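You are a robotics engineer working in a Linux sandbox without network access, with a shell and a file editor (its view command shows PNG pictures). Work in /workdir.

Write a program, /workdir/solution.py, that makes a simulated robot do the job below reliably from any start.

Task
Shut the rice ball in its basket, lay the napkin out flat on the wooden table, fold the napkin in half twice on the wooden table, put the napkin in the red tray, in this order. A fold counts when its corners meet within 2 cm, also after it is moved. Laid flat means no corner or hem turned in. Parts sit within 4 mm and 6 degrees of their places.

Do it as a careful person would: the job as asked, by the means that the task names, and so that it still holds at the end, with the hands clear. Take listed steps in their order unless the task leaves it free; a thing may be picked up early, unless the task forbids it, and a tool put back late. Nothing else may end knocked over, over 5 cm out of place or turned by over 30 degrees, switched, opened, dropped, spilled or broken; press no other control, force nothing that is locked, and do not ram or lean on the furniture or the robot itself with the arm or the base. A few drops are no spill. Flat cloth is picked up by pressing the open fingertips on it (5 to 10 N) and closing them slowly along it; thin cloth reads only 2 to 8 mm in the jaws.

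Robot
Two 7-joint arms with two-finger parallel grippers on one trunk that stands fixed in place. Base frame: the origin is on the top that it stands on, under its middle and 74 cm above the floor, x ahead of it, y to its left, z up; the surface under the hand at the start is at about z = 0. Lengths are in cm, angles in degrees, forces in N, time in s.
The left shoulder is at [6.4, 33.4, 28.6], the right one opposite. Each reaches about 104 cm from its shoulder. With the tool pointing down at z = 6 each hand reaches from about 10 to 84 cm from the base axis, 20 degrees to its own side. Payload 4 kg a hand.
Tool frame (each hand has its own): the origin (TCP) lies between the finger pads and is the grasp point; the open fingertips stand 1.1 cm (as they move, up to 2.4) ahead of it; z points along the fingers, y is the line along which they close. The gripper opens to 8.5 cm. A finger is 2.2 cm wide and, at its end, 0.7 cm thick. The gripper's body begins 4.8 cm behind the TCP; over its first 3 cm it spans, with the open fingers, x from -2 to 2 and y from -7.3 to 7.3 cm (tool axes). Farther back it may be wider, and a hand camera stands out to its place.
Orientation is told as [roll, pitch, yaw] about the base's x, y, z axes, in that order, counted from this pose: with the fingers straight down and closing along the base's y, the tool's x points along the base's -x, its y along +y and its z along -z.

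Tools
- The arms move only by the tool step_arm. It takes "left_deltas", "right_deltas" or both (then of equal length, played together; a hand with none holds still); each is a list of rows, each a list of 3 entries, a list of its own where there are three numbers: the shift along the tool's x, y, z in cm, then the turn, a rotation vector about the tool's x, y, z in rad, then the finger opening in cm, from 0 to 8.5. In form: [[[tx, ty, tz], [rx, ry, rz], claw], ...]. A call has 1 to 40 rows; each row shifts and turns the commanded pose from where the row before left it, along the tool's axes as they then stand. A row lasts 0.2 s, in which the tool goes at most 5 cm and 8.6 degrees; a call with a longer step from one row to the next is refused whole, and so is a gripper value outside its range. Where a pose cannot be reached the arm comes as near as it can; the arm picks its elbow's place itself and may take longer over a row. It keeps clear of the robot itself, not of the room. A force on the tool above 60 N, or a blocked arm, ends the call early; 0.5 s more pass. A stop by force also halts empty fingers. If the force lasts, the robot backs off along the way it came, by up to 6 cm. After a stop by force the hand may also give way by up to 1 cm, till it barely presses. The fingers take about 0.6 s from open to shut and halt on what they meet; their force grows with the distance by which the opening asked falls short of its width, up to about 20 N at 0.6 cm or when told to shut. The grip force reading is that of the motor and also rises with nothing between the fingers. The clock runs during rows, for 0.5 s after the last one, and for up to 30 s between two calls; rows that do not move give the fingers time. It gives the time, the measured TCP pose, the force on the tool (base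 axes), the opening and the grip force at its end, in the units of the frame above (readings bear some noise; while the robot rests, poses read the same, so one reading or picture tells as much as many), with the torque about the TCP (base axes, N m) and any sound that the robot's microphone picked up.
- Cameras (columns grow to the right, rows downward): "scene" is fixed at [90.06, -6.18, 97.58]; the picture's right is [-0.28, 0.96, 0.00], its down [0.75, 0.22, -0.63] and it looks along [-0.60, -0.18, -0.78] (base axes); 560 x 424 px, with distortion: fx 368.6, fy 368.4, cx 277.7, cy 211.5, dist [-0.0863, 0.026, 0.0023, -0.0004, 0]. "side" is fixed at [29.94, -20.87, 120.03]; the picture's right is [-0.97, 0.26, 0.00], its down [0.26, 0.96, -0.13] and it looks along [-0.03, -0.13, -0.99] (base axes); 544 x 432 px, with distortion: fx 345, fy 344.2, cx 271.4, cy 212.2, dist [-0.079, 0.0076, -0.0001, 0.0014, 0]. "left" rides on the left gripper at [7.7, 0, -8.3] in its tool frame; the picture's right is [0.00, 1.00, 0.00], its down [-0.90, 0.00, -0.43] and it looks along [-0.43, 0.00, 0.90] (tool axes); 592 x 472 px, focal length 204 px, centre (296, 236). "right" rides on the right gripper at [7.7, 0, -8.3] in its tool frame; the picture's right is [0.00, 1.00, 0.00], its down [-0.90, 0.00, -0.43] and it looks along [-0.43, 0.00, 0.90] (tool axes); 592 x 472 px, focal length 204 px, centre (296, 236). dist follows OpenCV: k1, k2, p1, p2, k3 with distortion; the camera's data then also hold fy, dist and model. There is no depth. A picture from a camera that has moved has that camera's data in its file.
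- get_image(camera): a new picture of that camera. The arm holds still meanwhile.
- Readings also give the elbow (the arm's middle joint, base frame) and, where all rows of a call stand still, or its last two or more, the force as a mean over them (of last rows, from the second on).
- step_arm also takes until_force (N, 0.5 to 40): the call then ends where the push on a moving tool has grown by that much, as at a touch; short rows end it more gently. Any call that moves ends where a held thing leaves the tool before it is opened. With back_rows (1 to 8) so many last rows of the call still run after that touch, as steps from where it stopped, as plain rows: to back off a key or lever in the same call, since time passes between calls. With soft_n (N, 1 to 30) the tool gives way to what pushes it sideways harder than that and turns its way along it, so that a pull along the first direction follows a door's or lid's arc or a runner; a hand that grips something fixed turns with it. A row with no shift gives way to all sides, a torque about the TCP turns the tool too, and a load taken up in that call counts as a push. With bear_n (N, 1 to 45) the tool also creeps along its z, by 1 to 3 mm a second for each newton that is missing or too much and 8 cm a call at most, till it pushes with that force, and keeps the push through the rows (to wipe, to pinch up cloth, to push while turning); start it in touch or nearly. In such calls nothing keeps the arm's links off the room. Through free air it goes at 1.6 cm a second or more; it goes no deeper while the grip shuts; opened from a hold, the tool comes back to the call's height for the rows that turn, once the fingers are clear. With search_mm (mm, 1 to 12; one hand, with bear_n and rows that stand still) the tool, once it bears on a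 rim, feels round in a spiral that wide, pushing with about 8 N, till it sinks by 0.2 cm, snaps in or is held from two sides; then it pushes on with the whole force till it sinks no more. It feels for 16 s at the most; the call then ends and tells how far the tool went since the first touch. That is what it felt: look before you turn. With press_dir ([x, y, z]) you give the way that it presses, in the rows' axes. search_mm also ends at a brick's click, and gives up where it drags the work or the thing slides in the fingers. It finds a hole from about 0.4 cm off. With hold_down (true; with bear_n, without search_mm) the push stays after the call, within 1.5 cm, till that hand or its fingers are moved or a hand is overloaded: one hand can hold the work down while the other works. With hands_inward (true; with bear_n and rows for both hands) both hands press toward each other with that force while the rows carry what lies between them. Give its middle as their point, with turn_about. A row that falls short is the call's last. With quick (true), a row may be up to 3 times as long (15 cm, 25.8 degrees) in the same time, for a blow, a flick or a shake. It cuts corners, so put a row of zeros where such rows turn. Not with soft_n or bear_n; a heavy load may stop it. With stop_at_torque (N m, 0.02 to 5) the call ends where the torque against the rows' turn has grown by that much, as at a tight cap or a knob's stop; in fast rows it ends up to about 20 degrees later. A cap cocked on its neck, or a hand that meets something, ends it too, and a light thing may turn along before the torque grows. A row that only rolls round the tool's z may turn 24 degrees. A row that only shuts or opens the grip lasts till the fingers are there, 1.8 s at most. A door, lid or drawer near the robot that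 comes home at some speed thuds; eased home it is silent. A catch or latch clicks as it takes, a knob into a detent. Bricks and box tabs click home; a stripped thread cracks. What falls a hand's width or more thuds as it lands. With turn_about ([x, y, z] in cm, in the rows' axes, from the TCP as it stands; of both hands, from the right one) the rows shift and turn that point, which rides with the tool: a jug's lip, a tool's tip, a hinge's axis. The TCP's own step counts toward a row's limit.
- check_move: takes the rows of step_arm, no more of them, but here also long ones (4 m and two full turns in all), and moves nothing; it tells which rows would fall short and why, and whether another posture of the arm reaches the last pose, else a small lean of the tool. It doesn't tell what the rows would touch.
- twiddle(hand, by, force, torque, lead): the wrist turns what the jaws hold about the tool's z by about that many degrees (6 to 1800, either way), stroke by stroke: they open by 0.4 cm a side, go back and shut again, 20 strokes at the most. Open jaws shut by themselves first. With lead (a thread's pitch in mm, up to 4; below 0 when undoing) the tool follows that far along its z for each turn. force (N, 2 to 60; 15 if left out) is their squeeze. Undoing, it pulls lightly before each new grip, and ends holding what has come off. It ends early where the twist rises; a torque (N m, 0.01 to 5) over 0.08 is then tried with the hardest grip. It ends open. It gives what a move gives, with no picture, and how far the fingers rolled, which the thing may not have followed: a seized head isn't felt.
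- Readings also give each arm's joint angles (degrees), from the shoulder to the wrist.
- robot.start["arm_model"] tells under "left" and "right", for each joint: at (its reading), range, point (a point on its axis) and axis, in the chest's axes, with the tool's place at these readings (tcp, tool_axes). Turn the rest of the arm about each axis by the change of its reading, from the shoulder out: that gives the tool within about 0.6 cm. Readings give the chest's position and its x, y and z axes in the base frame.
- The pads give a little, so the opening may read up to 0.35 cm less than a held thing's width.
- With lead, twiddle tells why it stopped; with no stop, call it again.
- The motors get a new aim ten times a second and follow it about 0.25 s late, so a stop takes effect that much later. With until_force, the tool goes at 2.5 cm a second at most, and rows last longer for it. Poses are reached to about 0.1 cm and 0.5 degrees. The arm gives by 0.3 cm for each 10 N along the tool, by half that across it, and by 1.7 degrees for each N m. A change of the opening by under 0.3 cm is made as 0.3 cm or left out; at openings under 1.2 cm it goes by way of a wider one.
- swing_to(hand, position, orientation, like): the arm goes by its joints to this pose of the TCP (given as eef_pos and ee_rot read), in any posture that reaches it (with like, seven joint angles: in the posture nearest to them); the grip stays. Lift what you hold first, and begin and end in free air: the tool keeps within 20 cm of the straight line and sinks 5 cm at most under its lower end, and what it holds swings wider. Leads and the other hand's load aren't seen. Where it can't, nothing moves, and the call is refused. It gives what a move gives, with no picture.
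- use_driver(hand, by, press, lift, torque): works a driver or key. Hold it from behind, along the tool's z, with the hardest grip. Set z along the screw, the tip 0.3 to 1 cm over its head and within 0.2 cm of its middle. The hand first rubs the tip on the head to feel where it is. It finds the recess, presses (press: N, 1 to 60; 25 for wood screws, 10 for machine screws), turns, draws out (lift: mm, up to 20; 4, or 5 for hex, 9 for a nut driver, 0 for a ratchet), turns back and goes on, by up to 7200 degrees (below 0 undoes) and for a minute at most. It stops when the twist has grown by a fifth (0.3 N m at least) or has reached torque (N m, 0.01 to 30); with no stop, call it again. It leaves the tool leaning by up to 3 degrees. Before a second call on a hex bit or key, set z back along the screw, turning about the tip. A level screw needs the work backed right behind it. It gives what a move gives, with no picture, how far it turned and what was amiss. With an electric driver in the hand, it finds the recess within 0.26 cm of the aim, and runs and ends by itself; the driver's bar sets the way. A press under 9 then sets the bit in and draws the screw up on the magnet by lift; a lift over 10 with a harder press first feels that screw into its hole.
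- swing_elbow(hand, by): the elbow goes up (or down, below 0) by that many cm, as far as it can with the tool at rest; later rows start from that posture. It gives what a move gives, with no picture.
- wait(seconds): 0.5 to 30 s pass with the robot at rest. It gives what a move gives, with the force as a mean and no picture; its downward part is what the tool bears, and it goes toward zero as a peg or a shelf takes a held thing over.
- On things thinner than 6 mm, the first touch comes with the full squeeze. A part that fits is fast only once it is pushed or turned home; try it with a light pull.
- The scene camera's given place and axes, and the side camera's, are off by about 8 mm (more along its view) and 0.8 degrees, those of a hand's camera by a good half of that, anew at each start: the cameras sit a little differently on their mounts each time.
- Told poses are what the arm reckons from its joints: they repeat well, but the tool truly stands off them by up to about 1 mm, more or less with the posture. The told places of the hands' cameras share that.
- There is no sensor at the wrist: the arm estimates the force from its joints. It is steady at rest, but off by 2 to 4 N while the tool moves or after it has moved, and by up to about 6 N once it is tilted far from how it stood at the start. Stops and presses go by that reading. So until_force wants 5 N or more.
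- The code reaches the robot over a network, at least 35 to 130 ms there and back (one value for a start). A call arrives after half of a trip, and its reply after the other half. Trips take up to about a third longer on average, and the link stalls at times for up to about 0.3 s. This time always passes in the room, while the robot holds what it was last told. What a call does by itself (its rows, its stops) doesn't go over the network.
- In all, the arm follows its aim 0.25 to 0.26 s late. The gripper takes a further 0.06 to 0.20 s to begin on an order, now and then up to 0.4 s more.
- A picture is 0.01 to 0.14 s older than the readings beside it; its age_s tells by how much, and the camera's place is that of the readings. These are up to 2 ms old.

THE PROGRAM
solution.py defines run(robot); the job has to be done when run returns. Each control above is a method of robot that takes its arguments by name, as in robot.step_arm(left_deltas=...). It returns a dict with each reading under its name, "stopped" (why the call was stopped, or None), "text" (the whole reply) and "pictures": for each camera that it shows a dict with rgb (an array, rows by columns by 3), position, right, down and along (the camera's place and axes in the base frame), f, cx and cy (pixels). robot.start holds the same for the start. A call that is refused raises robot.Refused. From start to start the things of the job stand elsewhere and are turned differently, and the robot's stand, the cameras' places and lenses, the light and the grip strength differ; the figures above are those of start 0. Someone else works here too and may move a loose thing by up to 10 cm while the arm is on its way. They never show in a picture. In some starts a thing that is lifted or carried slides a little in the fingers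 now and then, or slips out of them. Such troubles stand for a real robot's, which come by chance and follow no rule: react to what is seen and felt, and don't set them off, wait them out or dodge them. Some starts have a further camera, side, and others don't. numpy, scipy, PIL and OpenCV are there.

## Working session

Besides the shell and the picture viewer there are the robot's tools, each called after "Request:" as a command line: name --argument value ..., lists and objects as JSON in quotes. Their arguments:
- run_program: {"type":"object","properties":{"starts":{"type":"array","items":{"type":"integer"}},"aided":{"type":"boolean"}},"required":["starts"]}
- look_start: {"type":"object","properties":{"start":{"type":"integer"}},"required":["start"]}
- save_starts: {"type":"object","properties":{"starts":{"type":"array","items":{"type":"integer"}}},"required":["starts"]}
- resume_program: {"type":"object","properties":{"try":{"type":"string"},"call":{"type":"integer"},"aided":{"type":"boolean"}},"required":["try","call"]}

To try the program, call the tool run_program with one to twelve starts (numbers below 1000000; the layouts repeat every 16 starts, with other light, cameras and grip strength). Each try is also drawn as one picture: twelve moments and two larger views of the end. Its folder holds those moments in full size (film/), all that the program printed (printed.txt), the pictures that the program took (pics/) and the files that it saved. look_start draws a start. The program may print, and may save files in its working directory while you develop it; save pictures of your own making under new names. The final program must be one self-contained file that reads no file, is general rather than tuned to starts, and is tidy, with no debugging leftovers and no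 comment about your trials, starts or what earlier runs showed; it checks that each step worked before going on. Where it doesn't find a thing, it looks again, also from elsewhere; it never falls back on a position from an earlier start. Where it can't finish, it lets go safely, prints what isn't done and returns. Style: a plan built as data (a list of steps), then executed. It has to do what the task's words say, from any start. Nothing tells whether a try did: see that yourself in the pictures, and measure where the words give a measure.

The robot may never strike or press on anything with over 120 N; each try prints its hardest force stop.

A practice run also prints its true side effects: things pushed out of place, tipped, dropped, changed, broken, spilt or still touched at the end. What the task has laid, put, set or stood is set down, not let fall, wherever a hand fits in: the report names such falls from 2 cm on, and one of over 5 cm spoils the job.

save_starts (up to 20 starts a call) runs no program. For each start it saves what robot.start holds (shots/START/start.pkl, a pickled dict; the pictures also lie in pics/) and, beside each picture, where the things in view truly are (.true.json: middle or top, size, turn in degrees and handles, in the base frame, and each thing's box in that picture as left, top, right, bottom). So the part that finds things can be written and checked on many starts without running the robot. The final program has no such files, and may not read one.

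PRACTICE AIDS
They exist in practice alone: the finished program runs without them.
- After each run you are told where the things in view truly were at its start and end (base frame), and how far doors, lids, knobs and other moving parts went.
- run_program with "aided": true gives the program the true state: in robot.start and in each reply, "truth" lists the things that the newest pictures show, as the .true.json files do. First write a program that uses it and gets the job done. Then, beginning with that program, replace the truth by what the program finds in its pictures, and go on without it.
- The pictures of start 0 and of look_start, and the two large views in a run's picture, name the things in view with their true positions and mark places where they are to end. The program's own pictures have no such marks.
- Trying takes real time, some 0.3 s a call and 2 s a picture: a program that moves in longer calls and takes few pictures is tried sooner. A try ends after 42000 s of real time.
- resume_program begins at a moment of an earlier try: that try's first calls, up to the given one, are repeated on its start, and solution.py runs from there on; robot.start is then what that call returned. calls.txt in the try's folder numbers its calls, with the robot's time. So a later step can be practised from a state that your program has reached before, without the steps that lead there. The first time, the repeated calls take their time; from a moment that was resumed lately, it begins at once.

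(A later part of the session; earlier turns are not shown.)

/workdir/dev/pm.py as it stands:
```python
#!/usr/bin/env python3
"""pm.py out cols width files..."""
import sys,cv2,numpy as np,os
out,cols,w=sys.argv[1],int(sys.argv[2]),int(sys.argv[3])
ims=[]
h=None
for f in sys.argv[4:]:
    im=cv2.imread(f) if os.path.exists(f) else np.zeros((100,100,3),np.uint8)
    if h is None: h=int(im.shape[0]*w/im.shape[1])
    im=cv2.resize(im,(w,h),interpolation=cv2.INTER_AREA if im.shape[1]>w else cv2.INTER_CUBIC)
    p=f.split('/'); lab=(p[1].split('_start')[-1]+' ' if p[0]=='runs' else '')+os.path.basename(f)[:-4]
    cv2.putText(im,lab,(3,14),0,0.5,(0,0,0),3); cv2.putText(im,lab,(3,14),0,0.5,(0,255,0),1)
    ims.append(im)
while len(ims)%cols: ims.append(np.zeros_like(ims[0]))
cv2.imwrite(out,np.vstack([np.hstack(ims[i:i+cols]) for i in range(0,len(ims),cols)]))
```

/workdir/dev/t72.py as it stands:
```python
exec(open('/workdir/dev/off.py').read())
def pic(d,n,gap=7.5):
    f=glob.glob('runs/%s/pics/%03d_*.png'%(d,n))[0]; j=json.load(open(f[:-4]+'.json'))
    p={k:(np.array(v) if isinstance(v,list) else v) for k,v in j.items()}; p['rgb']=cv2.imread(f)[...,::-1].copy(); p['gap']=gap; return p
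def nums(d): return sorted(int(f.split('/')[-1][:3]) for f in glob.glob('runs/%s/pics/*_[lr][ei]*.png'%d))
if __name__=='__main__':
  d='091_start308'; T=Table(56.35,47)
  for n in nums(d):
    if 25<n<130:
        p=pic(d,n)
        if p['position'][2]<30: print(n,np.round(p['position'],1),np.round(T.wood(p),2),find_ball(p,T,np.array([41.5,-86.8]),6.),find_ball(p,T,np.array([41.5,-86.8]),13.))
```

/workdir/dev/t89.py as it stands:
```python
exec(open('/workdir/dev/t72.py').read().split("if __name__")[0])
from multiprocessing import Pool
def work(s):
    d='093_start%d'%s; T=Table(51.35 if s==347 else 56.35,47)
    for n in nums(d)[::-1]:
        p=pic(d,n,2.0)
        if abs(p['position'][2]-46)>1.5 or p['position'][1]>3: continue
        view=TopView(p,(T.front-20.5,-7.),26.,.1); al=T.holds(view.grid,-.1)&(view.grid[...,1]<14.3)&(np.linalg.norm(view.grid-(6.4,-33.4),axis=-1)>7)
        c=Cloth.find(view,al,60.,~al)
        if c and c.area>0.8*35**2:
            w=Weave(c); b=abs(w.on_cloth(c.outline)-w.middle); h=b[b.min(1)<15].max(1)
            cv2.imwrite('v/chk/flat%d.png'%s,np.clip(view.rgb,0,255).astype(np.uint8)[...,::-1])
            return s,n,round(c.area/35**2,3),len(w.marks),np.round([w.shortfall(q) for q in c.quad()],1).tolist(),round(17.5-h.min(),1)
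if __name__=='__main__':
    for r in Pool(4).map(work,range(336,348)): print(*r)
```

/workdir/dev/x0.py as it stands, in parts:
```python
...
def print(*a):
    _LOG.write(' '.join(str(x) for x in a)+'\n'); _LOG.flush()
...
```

Request:
run_program --starts '[390,391,392,393,394,395,396,397,398,399]'

```text
start 390: the program ran to its end; ended at 613 s after 309 calls; force stops 0; side effects: none; picture: runs/095_start390/film.png
truly, at the start (base frame, cm): rice basket middle [46.8, -57.5, 4.0], turned 9.0 degrees; sticky rice ball middle [45.7, -91.1, 2.7], turned 2.0 degrees; woven lid middle [34.7, -87.6, 3.5], turned 172.0 degrees; napkin middle [17.7, -86.9, 1.8], its own corners [[21.8, -85.5, 0.1], [27.7, -91.3, 1.3], [16.7, -94.3, 0.1], [7.3, -73.9, 0.1]], 34% lying open; wooden table top [16.5, -27.5, 0.0], turned -90.0 degrees; rice tray top [37.0, -2.8, 0.4], turned 107.0 degrees; red tray middle [37.0, -2.8, 1.0], turned 107.0 degrees
truly, at the end (base frame, cm): rice basket middle [46.9, -57.3, 4.0], turned 11.0 degrees; sticky rice ball middle [46.3, -56.7, 5.6], turned 2.0 degrees; woven lid middle [46.8, -57.4, 7.6], turned 173.0 degrees; napkin middle [37.3, -2.4, 0.8], its own corners [[42.7, 7.6, 0.5], [42.8, 8.0, 1.0], [42.9, 7.7, 1.6], [42.9, 7.7, 1.8]], 26% lying open; wooden table top [16.5, -27.5, 0.0], turned -90.0 degrees; rice tray top [36.7, -3.0, 0.4], turned 107.0 degrees; red tray middle [36.7, -3.0, 1.0], turned 107.0 degrees
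Not yet: lay the napkin out flat.
Not yet: lay the napkin out flat.
The job is done.

start 391: the program ran to its end; ended at 624 s after 303 calls; force stops 0; side effects: none; picture: runs/095_start391/film.png
truly, at the start (base frame, cm): rice basket middle [46.9, -50.3, 4.0], turned -159.0 degrees; sticky rice ball middle [43.5, -64.8, 3.2], turned -84.0 degrees; woven lid middle [37.4, -82.7, 3.6], turned 156.0 degrees; napkin middle [11.8, -75.6, 1.5], its own corners [[15.7, -74.7, 0.1], [19.5, -83.1, 0.9], [7.5, -87.1, 0.1], [5.0, -62.4, 0.1]], 31% lying open; wooden table top [16.5, -22.5, 0.0], turned -90.0 degrees; rice tray top [33.0, 5.8, 0.4], turned 71.0 degrees; rice board middle [44.2, -73.2, 0.5], turned 76.0 degrees; red tray middle [33.0, 5.8, 1.0], turned 71.0 degrees
truly, at the end (base frame, cm): rice basket middle [47.4, -50.6, 4.0], turned -159.0 degrees; sticky rice ball middle [47.3, -50.4, 5.6], turned -85.0 degrees; woven lid middle [47.4, -50.7, 7.6], turned 156.0 degrees; napkin middle [33.1, 6.3, 0.6], its own corners [[43.7, 12.1, 1.0], [43.7, 12.1, 1.1], [43.6, 11.8, 0.8], [43.3, 11.9, 0.8]], 26% lying open; wooden table top [16.5, -22.5, 0.0], turned -90.0 degrees; rice tray top [32.8, 5.9, 0.4], turned 71.0 degrees; red tray middle [32.8, 5.9, 1.0], turned 71.0 degrees; rice board middle [44.2, -73.2, 0.5], turned 76.0 degrees
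Not yet: put the lid on the basket.
The job is done.

start 392: the program ran to its end; ended at 560 s after 272 calls; force stops 0; side effects: none; picture: runs/095_start392/film.png
truly, at the start (base frame, cm): rice basket middle [43.1, -49.0, 4.0], turned 123.0 degrees; sticky rice ball middle [48.7, -63.7, 3.2], turned 20.0 degrees; woven lid middle [40.3, -83.8, 3.6], turned 51.0 degrees; napkin middle [21.2, -77.9, 1.6], its own corners [[25.7, -77.8, 0.1], [26.7, -87.9, 1.8], [17.1, -89.8, 0.1], [12.7, -62.8, 0.3]], 36% lying open; wooden table top [16.5, -22.5, 0.0], turned -90.0 degrees; rice tray top [35.8, 3.7, 0.4], turned 58.0 degrees; rice board middle [43.3, -70.4, 0.5], turned 82.0 degrees; red tray middle [35.8, 3.7, 1.0], turned 58.0 degrees
truly, at the end (base frame, cm): rice basket middle [43.5, -49.7, 4.0], turned 128.0 degrees; sticky rice ball middle [43.6, -49.6, 5.6], turned 22.0 degrees; woven lid middle [43.5, -49.8, 7.6], turned 54.0 degrees; napkin middle [36.3, 4.1, 0.8], its own corners [[47.6, 8.1, 0.6], [47.7, 6.5, 0.5], [47.2, 7.3, 0.5], [47.6, 7.4, 0.8]], 26% lying open; wooden table top [16.5, -22.5, 0.0], turned -90.0 degrees; rice tray top [35.7, 3.8, 0.4], turned 59.0 degrees; red tray middle [35.7, 3.8, 1.0], turned 59.0 degrees; rice board middle [43.4, -70.3, 0.5], turned 82.0 degrees
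The job is done.

start 393: the program ran to its end; ended at 1708 s after 831 calls; force stops 0; side effects: none; picture: runs/095_start393/film.png
truly, at the start (base frame, cm): rice basket middle [47.6, -50.3, 4.0], turned 71.0 degrees; sticky rice ball middle [34.3, -62.6, 2.8], turned 140.0 degrees; woven lid middle [42.9, -81.6, 3.7], turned -61.0 degrees; napkin middle [22.9, -78.9, 1.9], its own corners [[25.2, -76.0, 0.1], [30.3, -81.4, 0.1], [21.2, -89.6, 0.1], [10.5, -69.2, 0.1]], 33% lying open; wooden table top [16.5, -22.5, 0.0], turned -90.0 degrees; rice tray top [39.4, 4.1, 0.4], turned 102.0 degrees; rice board middle [41.2, -69.9, 0.5], turned 90.0 degrees; red tray middle [39.4, 4.1, 1.0], turned 102.0 degrees
truly, at the end (base frame, cm): rice basket middle [47.7, -50.3, 4.0], turned 71.0 degrees; sticky rice ball middle [48.7, -50.4, 5.6], turned 144.0 degrees; woven lid middle [47.8, -50.3, 7.6], turned -58.0 degrees; napkin middle [39.7, 4.5, 0.7], its own corners [[46.0, 14.6, 0.5], [45.7, 14.3, 0.9], [45.9, 14.8, 0.7], [46.1, 14.6, 0.6]], 26% lying open; wooden table top [16.5, -22.5, 0.0], turned -90.0 degrees; rice tray top [39.3, 4.4, 0.4], turned 102.0 degrees; red tray middle [39.3, 4.4, 1.0], turned 102.0 degrees; rice board middle [41.2, -69.9, 0.5], turned 90.0 degrees
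Not yet: lay the napkin out flat.
Not yet: check both folds.
Not yet: lay the napkin out flat.
Not yet: lay the napkin out flat.
Not yet: lay the napkin out flat.
Not yet: check both folds.
The job is done.

start 394: the program ran to its end; ended at 1232 s after 608 calls; force stops 0; side effects: none; picture: runs/095_start394/film.png
truly, at the start (base frame, cm): rice basket middle [46.6, -53.7, 4.0], turned -172.0 degrees; sticky rice ball middle [38.7, -68.2, 2.3], turned -171.0 degrees; woven lid middle [38.1, -87.2, 3.6], turned -131.0 degrees; napkin middle [19.4, -83.9, 1.7], its own corners [[22.5, -81.3, 0.1], [30.0, -86.2, 1.6], [20.4, -93.1, 0.1], [5.0, -76.0, 0.1]], 32% lying open; wooden table top [16.5, -27.5, 0.0], turned -90.0 degrees; rice tray top [39.9, -0.4, 0.4], turned 92.0 degrees; red tray middle [39.9, -0.4, 1.0], turned 92.0 degrees
truly, at the end (base frame, cm): rice basket middle [46.7, -53.6, 4.0], turned -171.0 degrees; sticky rice ball middle [46.7, -53.4, 5.6], turned -170.0 degrees; woven lid middle [46.7, -53.6, 7.6], turned -132.0 degrees; napkin middle [39.8, 0.2, 0.7], its own corners [[47.8, 9.0, 1.1], [47.5, 9.1, 1.6], [47.6, 9.1, 1.5], [48.0, 8.7, 1.0]], 26% lying open; wooden table top [16.5, -27.5, 0.0], turned -90.0 degrees; rice tray top [39.6, -0.2, 0.4], turned 92.0 degrees; red tray middle [39.6, -0.2, 1.0], turned 92.0 degrees
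Not yet: lay the napkin out flat.
Not yet: fold the napkin in half.
Not yet: lay the napkin out flat.
Not yet: check both folds.
Not yet: lay the napkin out flat.
The job is done.

start 395: the program ran to its end; ended at 8261 s after 4045 calls; force stops 0; side effects: none; picture: runs/095_start395/film.png
truly, at the start (base frame, cm): rice basket middle [43.1, -51.7, 4.0], turned 162.0 degrees; sticky rice ball middle [46.4, -71.5, 2.2], turned 29.0 degrees; woven lid middle [33.0, -87.1, 3.6], turned -70.0 degrees; napkin middle [10.0, -80.6, 1.8], its own corners [[14.1, -78.3, 0.1], [18.7, -86.1, 0.8], [10.5, -91.1, 0.1], [-2.4, -70.8, 0.1]], 28% lying open; wooden table top [11.5, -27.5, 0.0], turned -90.0 degrees; rice tray top [31.5, -5.9, 0.4], turned 81.0 degrees; red tray middle [31.5, -5.9, 1.0], turned 81.0 degrees
truly, at the end (base frame, cm): rice basket middle [43.1, -51.7, 4.0], turned 162.0 degrees; sticky rice ball middle [43.1, -51.9, 5.6], turned 32.0 degrees; woven lid middle [43.1, -51.7, 7.6], turned -71.0 degrees; napkin middle [31.7, -6.0, 0.7], its own corners [[41.2, 1.4, 1.9], [41.3, 0.9, 0.5], [41.2, 1.0, 0.5], [41.0, 1.5, 1.9]], 26% lying open; wooden table top [11.5, -27.5, 0.0], turned -90.0 degrees; rice tray top [31.3, -5.8, 0.4], turned 81.0 degrees; red tray middle [31.3, -5.8, 1.0], turned 81.0 degrees
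Not yet: lay the napkin out flat.
Not yet: lay the napkin out flat.
Not yet: lay the napkin out flat.
Not yet: lay the napkin out flat.
Not yet: lay the napkin out flat.
Not yet: see that the corners that will go under lie flat.
Not yet: see that the corners that will go under lie flat.
Not yet: fold the napkin in half.
Not yet: lay the napkin out flat.
Not yet: lay the napkin out flat.
Not yet: lay the napkin out flat.
Not yet: lay the napkin out flat.
Not yet: fold the napkin in half.
Not yet: lay the napkin out flat.
Not yet: lay the napkin out flat.
Not yet: lay the napkin out flat.
Not yet: lay the napkin out flat.
Not yet: fold the napkin in half.
Not yet: lay the napkin out flat.
Not yet: lay the napkin out flat.
Not yet: lay the napkin out flat.
Not yet: see that the corners that will go under lie flat.
Not yet: lay the napkin out flat.
Not yet: lay the napkin out flat.
Not yet: fold the napkin in half again.
Not yet: check both folds.
Not yet: fold the napkin in half.
Not yet: lay the napkin out flat.
Not yet: lay the napkin out flat.
Not yet: lay the napkin out flat.
Not yet: check both folds.
Not yet: lay the napkin out flat.
Not yet: lay the napkin out flat.
Not yet: lay the napkin out flat.
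Not yet: fold the napkin in half.
Not yet: lay the napkin out flat.
Not yet: lay the napkin out flat.
Not yet: lay the napkin out flat.
Not yet: lay the napkin out flat.
Not yet: check both folds.
The job is done.

start 396: the program ran to its end; ended at 719 s after 365 calls; force stops 0; side effects: none; picture: runs/095_start396/film.png
truly, at the start (base frame, cm): rice basket middle [50.1, -47.3, 4.0], turned -20.0 degrees; sticky rice ball middle [38.7, -60.2, 2.9], turned 66.0 degrees; woven lid middle [41.2, -76.9, 3.6], turned 2.0 degrees; napkin middle [16.5, -79.9, 1.7], its own corners [[21.2, -77.9, 0.1], [23.5, -87.3, 1.8], [14.1, -89.0, 0.1], [4.7, -68.6, 0.4]], 31% lying open; wooden table top [16.5, -22.5, 0.0], turned -90.0 degrees; rice tray top [38.4, 3.4, 0.4], turned 89.0 degrees; red tray middle [38.4, 3.4, 1.0], turned 89.0 degrees; rice board middle [46.2, -66.9, 0.5], turned 96.0 degrees
truly, at the end (base frame, cm): rice basket middle [50.5, -47.4, 4.0], turned -23.0 degrees; sticky rice ball middle [51.2, -47.9, 5.6], turned 66.0 degrees; woven lid middle [50.6, -47.4, 7.6], turned -25.0 degrees; napkin middle [38.6, 3.3, 0.8], its own corners [[46.9, 11.4, 0.5], [47.0, 11.5, 0.7], [47.0, 12.1, 0.8], [46.6, 11.9, 0.9]], 26% lying open; wooden table top [16.5, -22.5, 0.0], turned -90.0 degrees; rice tray top [38.2, 3.2, 0.4], turned 90.0 degrees; red tray middle [38.2, 3.2, 1.0], turned 90.0 degrees; rice board middle [46.2, -66.9, 0.5], turned 96.0 degrees
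Not yet: put the lid on the basket.
Not yet: lay the napkin out flat.
Not yet: lay the napkin out flat.
The job is done.

start 397: the program ran to its end; ended at 2949 s after 1444 calls; force stops 0; side effects: none; picture: runs/095_start397/film.png
truly, at the start (base frame, cm): rice basket middle [44.1, -49.5, 4.0], turned 44.0 degrees; sticky rice ball middle [35.6, -70.7, 2.2], turned 14.0 degrees; woven lid middle [48.5, -80.7, 3.7], turned -70.0 degrees; napkin middle [17.0, -73.2, 1.7], its own corners [[20.6, -71.5, 0.1], [27.1, -75.1, 1.2], [15.2, -84.8, 0.1], [4.3, -62.5, 0.1]], 33% lying open; wooden table top [16.5, -22.5, 0.0], turned -90.0 degrees; rice tray top [35.5, 1.9, 0.4], turned 101.0 degrees; red tray middle [35.5, 1.9, 1.0], turned 101.0 degrees
truly, at the end (base frame, cm): rice basket middle [44.0, -49.5, 4.0], turned 44.0 degrees; sticky rice ball middle [44.0, -49.4, 5.6], turned 13.0 degrees; woven lid middle [43.9, -49.4, 7.6], turned -71.0 degrees; napkin middle [36.3, 3.2, 0.9], its own corners [[43.6, 12.1, 0.5], [43.7, 12.0, 1.0], [44.0, 12.7, 1.2], [44.3, 11.5, 1.2]], 25% lying open; wooden table top [16.5, -22.5, 0.0], turned -90.0 degrees; rice tray top [35.4, 2.1, 0.4], turned 100.0 degrees; red tray middle [35.4, 2.1, 1.0], turned 100.0 degrees; rice board middle [45.5, -70.0, 0.5], turned 90.0 degrees
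Not yet: lay the napkin out flat.
Not yet: lay the napkin out flat.
Not yet: lay the napkin out flat.
Not yet: lay the napkin out flat.
Not yet: check both folds.
Not yet: lay the napkin out flat.
Not yet: lay the napkin out flat.
Not yet: lay the napkin out flat.
Not yet: fold the napkin in half.
Not yet: lay the napkin out flat.
Not yet: lay the napkin out flat.
Not yet: check both folds.
Not yet: lay the napkin out flat.
Not yet: lay the napkin out flat.
The job is done.

start 398: the program ran to its end; ended at 3119 s after 1434 calls; force stops 0; side effects: none; picture: runs/095_start398/film.png
truly, at the start (base frame, cm): rice basket middle [44.6, -47.0, 4.0], turned -78.0 degrees; sticky rice ball middle [39.0, -59.2, 2.2], turned 13.0 degrees; woven lid middle [41.6, -77.0, 3.8], turned -23.0 degrees; napkin middle [15.9, -76.6, 1.7], its own corners [[21.6, -75.3, 0.9], [22.4, -84.8, 1.0], [11.9, -87.3, 0.1], [10.2, -61.2, 0.1]], 34% lying open; wooden table top [16.5, -22.5, 0.0], turned -90.0 degrees; rice tray top [36.5, 2.0, 0.4], turned 79.0 degrees; red tray middle [36.5, 2.0, 1.0], turned 79.0 degrees; rice board middle [47.3, -70.3, 0.5], turned 86.0 degrees
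truly, at the end (base frame, cm): rice basket middle [44.6, -47.0, 4.0], turned -78.0 degrees; sticky rice ball middle [44.6, -47.1, 5.6], turned 10.0 degrees; woven lid middle [44.7, -47.0, 7.6], turned -28.0 degrees; napkin middle [37.2, 1.4, 0.7], its own corners [[46.5, 8.3, 0.5], [46.2, 8.5, 1.7], [47.3, 7.6, 0.7], [45.6, 6.6, 0.6]], 26% lying open; wooden table top [16.5, -22.5, 0.0], turned -90.0 degrees; rice tray top [36.3, 2.0, 0.4], turned 79.0 degrees; red tray middle [36.3, 2.0, 1.0], turned 79.0 degrees; rice board middle [47.3, -70.3, 0.5], turned 86.0 degrees
Not yet: lay the napkin out flat.
Not yet: lay the napkin out flat.
Not yet: turn the napkin's open side to the front.
Not yet: lay the napkin out flat.
Not yet: lay the napkin out flat.
Not yet: lay the napkin out flat.
Not yet: check both folds.
Not yet: lay the napkin out flat.
Not yet: lay the napkin out flat.
Not yet: lay the napkin out flat.
Not yet: fold the napkin in half again.
Not yet: turn the napkin's open side to the front.
Not yet: lay the napkin out flat.
Not yet: lay the napkin out flat.
Not yet: fold the napkin in half.
Not yet: lay the napkin out flat.
Not yet: lay the napkin out flat.
Not yet: lay the napkin out flat.
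The job is done.

start 399: the program ran to its end; ended at 518 s after 264 calls; force stops 0; side effects: none; picture: runs/095_start399/film.png
truly, at the start (base frame, cm): rice basket middle [50.4, -50.7, 4.0], turned 79.0 degrees; sticky rice ball middle [34.5, -63.5, 3.2], turned -32.0 degrees; woven lid middle [35.6, -81.6, 3.6], turned -128.0 degrees; napkin middle [12.5, -75.2, 1.7], its own corners [[17.6, -72.9, 0.1], [19.5, -83.6, 1.8], [6.5, -83.6, 0.1], [2.0, -63.6, 0.2]], 32% lying open; wooden table top [16.5, -22.5, 0.0], turned -90.0 degrees; rice tray top [38.1, 1.3, 0.4], turned 91.0 degrees; red tray middle [38.1, 1.3, 1.0], turned 91.0 degrees; rice board middle [41.0, -71.1, 0.5], turned 103.0 degrees
truly, at the end (base frame, cm): rice basket middle [50.6, -50.7, 4.0], turned 79.0 degrees; sticky rice ball middle [50.7, -50.8, 5.6], turned -32.0 degrees; woven lid middle [50.6, -50.8, 7.6], turned -128.0 degrees; napkin middle [38.4, 1.4, 0.7], its own corners [[46.3, 10.4, 0.5], [46.3, 10.6, 0.6], [46.4, 10.7, 0.7], [46.5, 10.2, 0.5]], 26% lying open; wooden table top [16.5, -22.5, 0.0], turned -90.0 degrees; rice tray top [37.9, 1.5, 0.4], turned 91.0 degrees; red tray middle [37.9, 1.5, 1.0], turned 91.0 degrees; rice board middle [41.0, -71.1, 0.5], turned 103.0 degrees
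The job is done.
```

```bash
cd /workdir; cat > dev/t96.py <<'EOF'
import numpy as np
from itertools import combinations
D={390:([46.9,-57.3],[46.8,-57.4],[[42.7,7.6,0.5],[42.8,8.0,1.0],[42.9,7.7,1.6],[42.9,7.7,1.8]]),
391:([47.4,-50.6],[47.4,-50.7],[[43.7,12.1,1.0],[43.7,12.1,1.1],[43.6,11.8,0.8],[43.3,11.9,0.8]]),
392:([43.5,-49.7],[43.5,-49.8],[[47.6,8.1,0.6],[47.7,6.5,0.5],[47.2,7.3,0.5],[47.6,7.4,0.8]]),
393:([47.7,-50.3],[47.8,-50.3],[[46.0,14.6,0.5],[45.7,14.3,0.9],[45.9,14.8,0.7],[46.1,14.6,0.6]]),
394:([46.7,-53.6],[46.7,-53.6],[[47.8,9.0,1.1],[47.5,9.1,1.6],[47.6,9.1,1.5],[48.0,8.7,1.0]]),
395:([43.1,-51.7],[43.1,-51.7],[[41.2,1.4,1.9],[41.3,0.9,0.5],[41.2,1.0,0.5],[41.0,1.5,1.9]]),
396:([50.5,-47.4],[50.6,-47.4],[[46.9,11.4,0.5],[47.0,11.5,0.7],[47.0,12.1,0.8],[46.6,11.9,0.9]]),
397:([44.0,-49.5],[43.9,-49.4],[[43.6,12.1,0.5],[43.7,12.0,1.0],[44.0,12.7,1.2],[44.3,11.5,1.2]]),
398:([44.6,-47.0],[44.7,-47.0],[[46.5,8.3,0.5],[46.2,8.5,1.7],[47.3,7.6,0.7],[45.6,6.6,0.6]]),
399:([50.6,-50.7],[50.6,-50.8],[[46.3,10.4,0.5],[46.3,10.6,0.6],[46.4,10.7,0.7],[46.5,10.2,0.5]])}
for s,(b,l,c) in D.items():
    print(s,'lid off %.2f'%np.linalg.norm(np.subtract(b,l)),'corners 3D %.2f  level %.2f'%tuple(max(np.linalg.norm(np.subtract(p,q)[:k]) for p,q in combinations(c,2)) for k in (3,2)))
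EOF
python3 dev/t96.py
for d in runs/095_*; do echo "$(basename $d) $(tail -1 $d/calls.txt | cut -d' ' -f1-2) $(stat -c %y $d/printed.txt | cut -c12-19)"; done
sed -e "s/093_start/095_start/; s/s==347/s==395/; s/range(336,348)/range(390,400)/; s/for n in nums(d)\[::-1\]/for n in sorted(int(f.split('\/')[-1].split('_')[0]) for f in glob.glob('runs\/%s\/pics\/*_right.png'%d))[::-1]/" dev/t89.py > dev/t97.py; python3 dev/t97.py; python3 dev/pm.py v/m.png 5 370 v/chk/flat39?.png
```

```text
390 lid off 0.14 corners 3D 1.32  level 0.41
391 lid off 0.10 corners 3D 0.54  level 0.45
392 lid off 0.10 corners 3D 1.61  level 1.60
393 lid off 0.10 corners 3D 0.58  level 0.54
394 lid off 0.00 corners 3D 0.88  level 0.64
395 lid off 0.00 corners 3D 1.55  level 0.67
396 lid off 0.10 corners 3D 0.77  level 0.71
397 lid off 0.14 corners 3D 1.24  level 1.24
398 lid off 0.10 corners 3D 2.28  level 1.99
399 lid off 0.10 corners 3D 0.55  level 0.51
095_start390 309 613.3 08:53:41
095_start391 303 624.3 08:49:50
095_start392 272 559.6 08:49:38
095_start393 830 1707.6 09:28:54
095_start394 606 1231.9 09:13:11
095_start395 4044 8260.6 12:47:25
095_start396 365 718.5 08:53:33
095_start397 1444 2949.4 10:09:14
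095_start398 1430 3118.8 10:27:53
095_start399 264 518.3 08:49:20
390 207 1.037 99 [0.2, 0.2, 0.4, 0.1] 0.2
391 199 0.991 100 [0.3, 0.2, 0.1, 0.2] 0.2
392 163 1.039 99 [0.4, 0.1, 0.1, 0.7] 0.2
393 754 1.025 99 [-0.1, 0.4, 0.0, 0.5] 0.3
394 505 1.007 99 [0.3, 0.5, 0.5, 0.6] 0.3
395 3994 1.039 100 [0.4, 0.2, 0.1, 0.8] 0.3
396 270 1.029 100 [0.2, 0.4, 0.3, -0.0] 0.2
397 1353 1.0 97 [-0.0, 1.1, 0.1, 0.4] 1.0
398 1370 1.022 100 [0.6, -0.1, 0.0, 1.3] 0.2
399 154 1.025 99 [0.4, 0.2, 0.2, -0.1] 0.2
```

View /workdir/v/m.png

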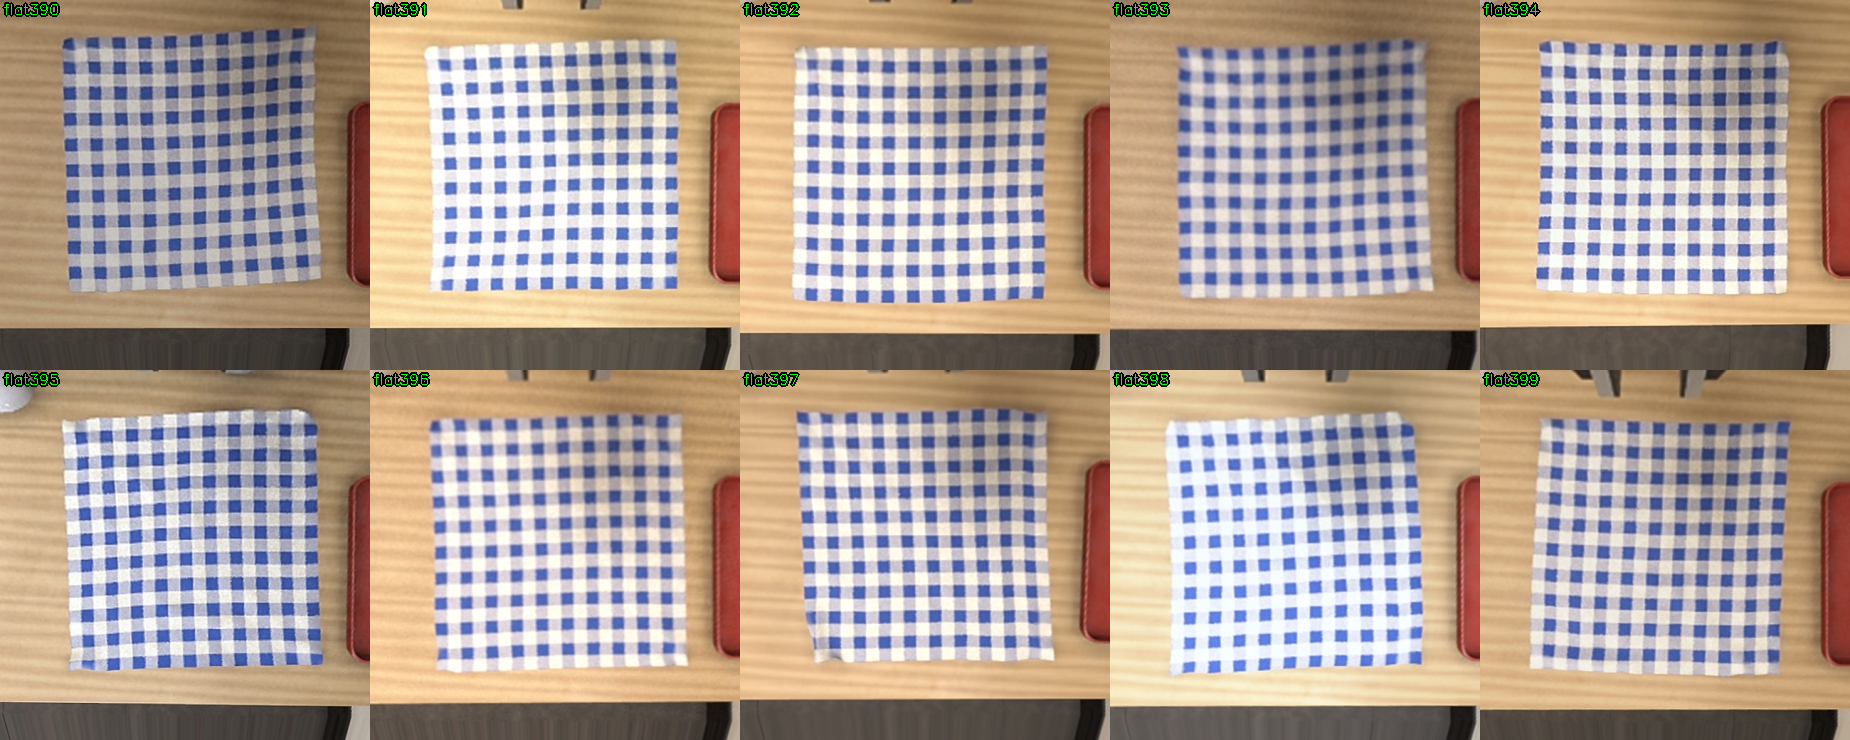

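```bash
cd /workdir; ls runs/095_start397/pics | grep png | awk -F_ '$1>1340 && $1<1385' | sort -n | tr '\n' ' '; echo; ls runs/095_start398/pics | grep png | awk -F_ '$1>1360' | sort -n | tr '\n' ' '; echo; for s in 391 396; do ls runs/095_start$s/pics | grep png | awk -F_ '$1>18 && $1<100' | sort -n | tr '\n' ' '; echo; done; ls runs/095_start390/film; python3 - <<'EOF'
import cv2,numpy as np,glob
def nxt(d,n,k): return sorted(m for m in (int(f.split('/')[-1].split('_')[0]) for f in glob.glob('runs/%s/pics/*_right.png'%d)) if m>=n)[:k]
ims=[]
for n in nxt('095_start397',1354,3):
    im=cv2.imread('runs/095_start397/pics/%d_right.png'%n); ims.append(im)
cv2.imwrite('v/m.png',np.hstack(ims))
EOF
```

```text
1343_right.png 1353_right.png 1355_right.png 1357_right.png 1361_right.png 1363_right.png 1368_left.png 1369_right.png 1375_left.png 1376_right.png 
1370_right.png 1372_right.png 1374_right.png 1378_right.png 1380_right.png 1386_left.png 1387_right.png 1393_left.png 1394_right.png 1404_right.png 1406_right.png 1408_right.png 1415_right.png 1426_left.png 1427_right.png 1432_right.png 1434_right.png 1436_right.png 1443_right.png 1445_right.png 1447_right.png 1450_right.png 1458_right.png 1461_left.png 1471_left.png 1473_right.png 1492_right.png 1494_right.png 1496_right.png 1499_left.png 1509_left.png 
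019_right.png 021_right.png 024_right.png 026_right.png 041_right.png 050_right.png 052_right.png 055_right.png 057_right.png 059_right.png 067_right.png 069_right.png 071_right.png 078_right.png 087_right.png 090_left.png 099_left.png 
020_right.png 023_right.png 039_right.png 047_right.png 050_right.png 053_right.png 055_right.png 057_right.png 066_right.png 068_right.png 070_right.png 077_right.png 084_right.png 087_left.png 097_left.png 099_right.png 
00_0s.png
01_28s.png
02_61s.png
03_85s.png
04_110s.png
05_139s.png
06_186s.png
07_245s.png
08_306s.png
09_386s.png
10_503s.png
11_613s.png
```

View /workdir/v/m.png

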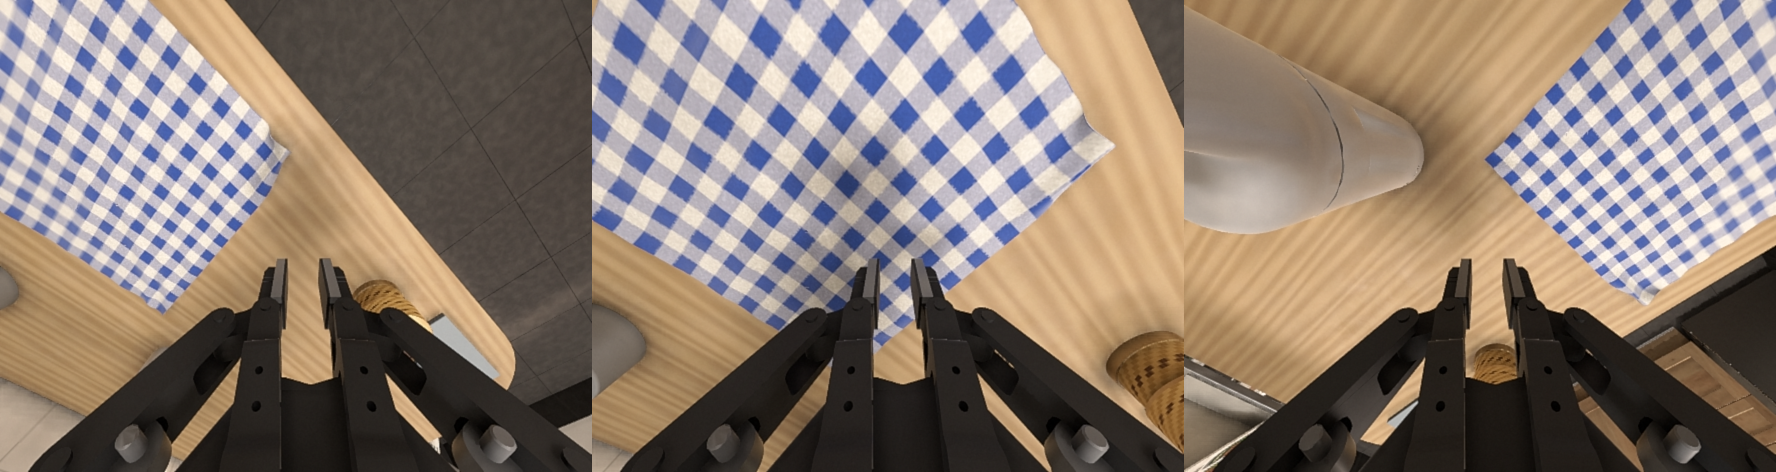

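```bash
cd /workdir; python3 dev/pm.py v/m.png 5 400 runs/095_start39?/film/11_*.png; python3 dev/pm.py v/m2.png 5 380 runs/095_start391/pics/{050,055,059,067,071}_right.png runs/095_start396/pics/{047,053,057,066,070}_right.png; sed -n 52,68p runs/095_start391/calls.txt | tr '\n' ';'; echo; sed -n 50,68p runs/095_start396/calls.txt | tr '\n' ';'; grep -n "def shut_basket" -B32 -A32 src/65_basket.py | grep -v DEV
```

```text
52 79.8 s step_arm;53 81.3 s step_arm;54 81.4 s get_image;55 82.8 s step_arm;56 82.9 s get_image;57 84.4 s step_arm;58 84.5 s get_image;59 88.4 s step_arm;60 90.1 s step_arm;61 91.9 s step_arm;62 94.9 s step_arm;63 95.0 s get_image;64 96.9 s step_arm;65 100.1 s step_arm;66 117.3 s step_arm;67 119.1 s step_arm;68 120.5 s step_arm;
50 72.6 s step_arm;51 74.0 s step_arm;52 75.4 s step_arm;53 77.0 s step_arm;54 77.1 s get_image;55 78.4 s step_arm;56 78.5 s get_image;57 80.1 s step_arm;58 80.1 s get_image;59 84.0 s step_arm;60 85.5 s step_arm;61 87.3 s step_arm;62 90.1 s step_arm;63 90.2 s get_image;64 92.0 s step_arm;65 95.3 s step_arm;66 96.5 s step_arm;67 97.8 s step_arm;68 99.3 s step_arm;133-def holds_lid(rig):
134-    return abs(rig.gap("right") - 2 * KNOB_RADIUS) < 0.4
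135-
136-
137-def basket_is_shut(job):
138-    basket = job.places["basket"]
139-    picture = job.picture_over("right", basket, 29.0, lean=0.0)
140-    lid = find_lid(picture, job.table, basket, 8.0, LID_SEAT)
142-    return lid is not None and dist(lid, basket) < 1.2
143-
144-
145-def seat_lid(job):
146-    """Lowers the held lid onto the basket and feels it into place."""
147-    rig = job.rig
148-    over = pose(locate(job, "basket")[0], BASKET_RIM + KNOB_GRIP + 3.5, rig.pose("right").yaw)
149-    rig.go("right", over, over.shifted(z=-2.2), speed=3.0)
150-    if not holds_lid(rig):
151-        return False
152-    seated = LID_SEAT + KNOB_GRIP
153-    rig.go("right", over.at_height(seated - 1.8), speed=0.5, until_force=6.0)
154-    touched = bool(rig.state["stopped"])
156-    if touched and holds_lid(rig) and rig.pose("right").p[2] > seated + 0.3:
157-        rig.fingers(["right"], [0.0] * 8, bear_n=8.0, search_mm=8)
159-    if touched and rig.pose("right").p[2] < seated + 1.0:
160-        return True
161-    rig.go("right", over, speed=3.0)
162-    return False
163-
164-
165:def shut_basket(job):
166-    rig = job.rig
167-    lid, picture = locate(job, "lid")
168-    share, board = board_under(picture, job.table, lid, LID_RADIUS + 1.1)
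169-    grip = pose(lid, KNOB_GRIP + 0.75 * BOARD * min(1.0, share / 0.12),
170-                grip_yaw(job, "lid", board + 90.0 if share > 0.03 else None))
172-    clear = reach_for(job, "lid", grip, 5.0)
173-    if clear is None:
174-        return False
175-    if not clear:
176-        rig.go("right", rig.pose("right").shifted(z=0.4))
177-    rig.fingers(["right"], [0.0] * 3)
178-    seated = False
179-    if holds_lid(rig):
180-        rig.go("right", grip.at_height(BASKET_RIM + KNOB_GRIP + 3.5), speed=3.0)
181-        seated = any(holds_lid(rig) and seat_lid(job) for _ in range(3))
182-    if holds_lid(rig) and not seated:
183-        rig.go("right", grip.at_height(rig.pose("right").p[2]), speed=3.0)
184-        set_down(rig, "right")
185-    rig.fingers(["right"], [5.0] * 2)
186-    rig.rise(["right"], 7.0)
187-    return seated and basket_is_shut(job)
```

View /workdir/v/m.png

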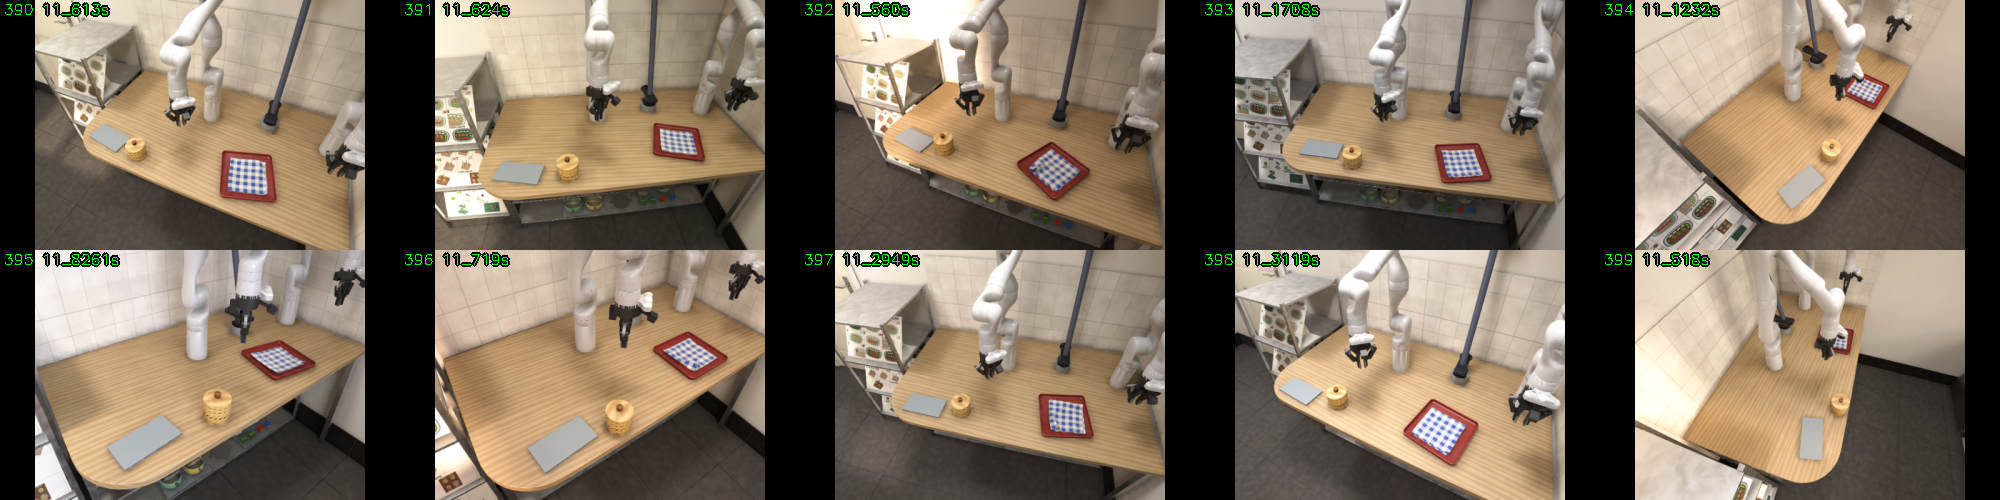

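View /workdir/v/m2.png

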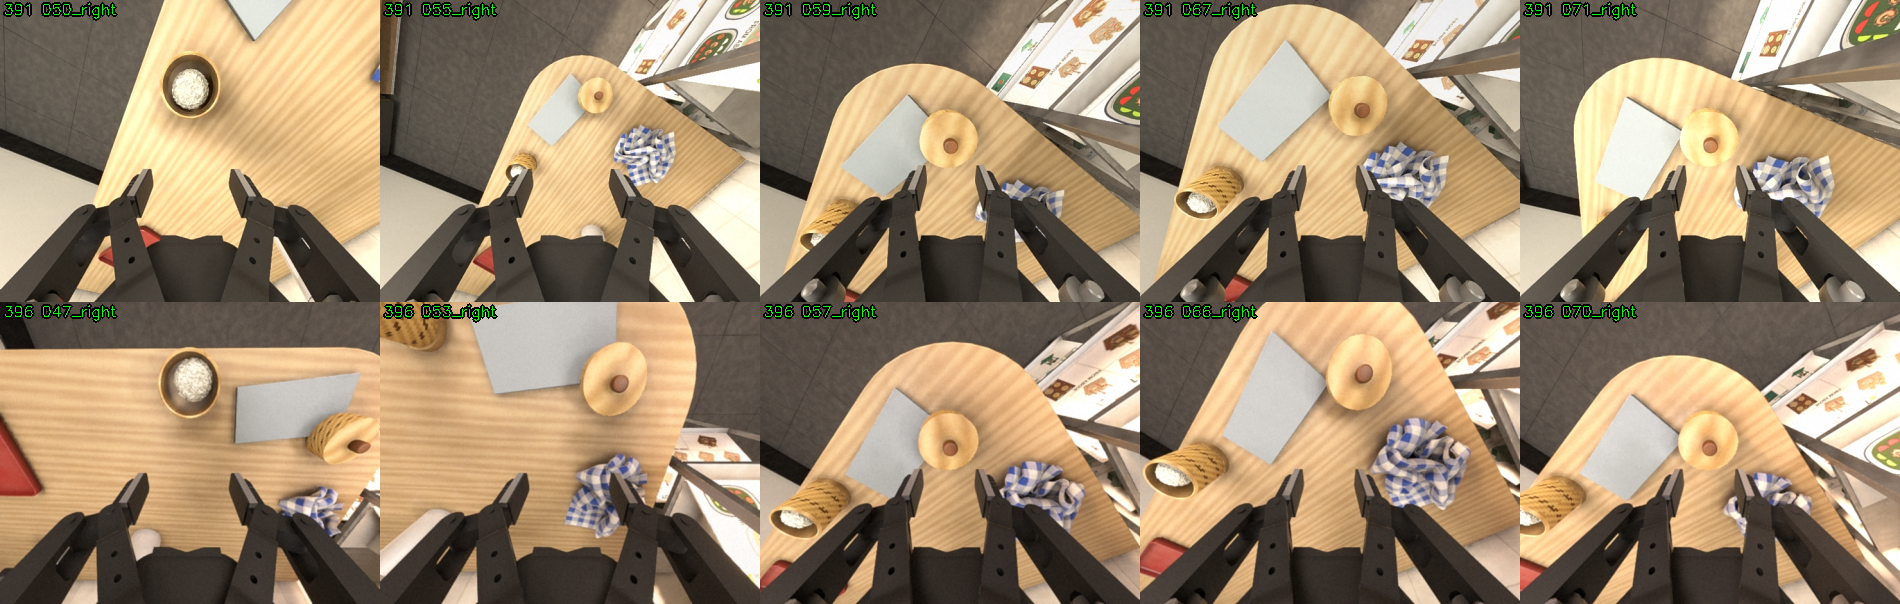

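```bash
cd /workdir; sed -n 44,54p runs/095_start391/calls.txt | tr '\n' ';'; echo; sed -n 44,54p runs/095_start396/calls.txt | tr '\n' ';'; echo; cmp solution.py runs/095_start390/solution.py && echo "same file as in run 095"; grep -nE "^(import|from) " solution.py; grep -nE "\bopen\(|imwrite|imread|pickle|truth|TRUTH|DEV|print\(" solution.py; grep -niE "\b(trial|practice|layout|debug|todo)" solution.py; python3 dev/lint.py
```

```text
44 67.3 s get_image;45 69.5 s step_arm;46 69.6 s get_image;47 71.1 s step_arm;48 71.2 s get_image;49 75.0 s step_arm;50 76.8 s step_arm;51 78.4 s step_arm;52 79.8 s step_arm;53 81.3 s step_arm;54 81.4 s get_image;
44 63.4 s step_arm;45 63.4 s get_image;46 65.7 s step_arm;47 65.7 s get_image;48 69.5 s step_arm;49 71.1 s step_arm;50 72.6 s step_arm;51 74.0 s step_arm;52 75.4 s step_arm;53 77.0 s step_arm;54 77.1 s get_image;
same file as in run 095
8:from collections import namedtuple
10:import cv2
11:import numpy as np
12:from scipy.ndimage import gaussian_filter1d, maximum_filter1d
13:from scipy.optimize import least_squares
14:from scipy.spatial.transform import Rotation
2119:        print("Not yet: %s." % step.name)
2134:    print("Not done (%s): %s." % (trouble, "; ".join(undone)) if undone else "The job is done.")
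unused []
```

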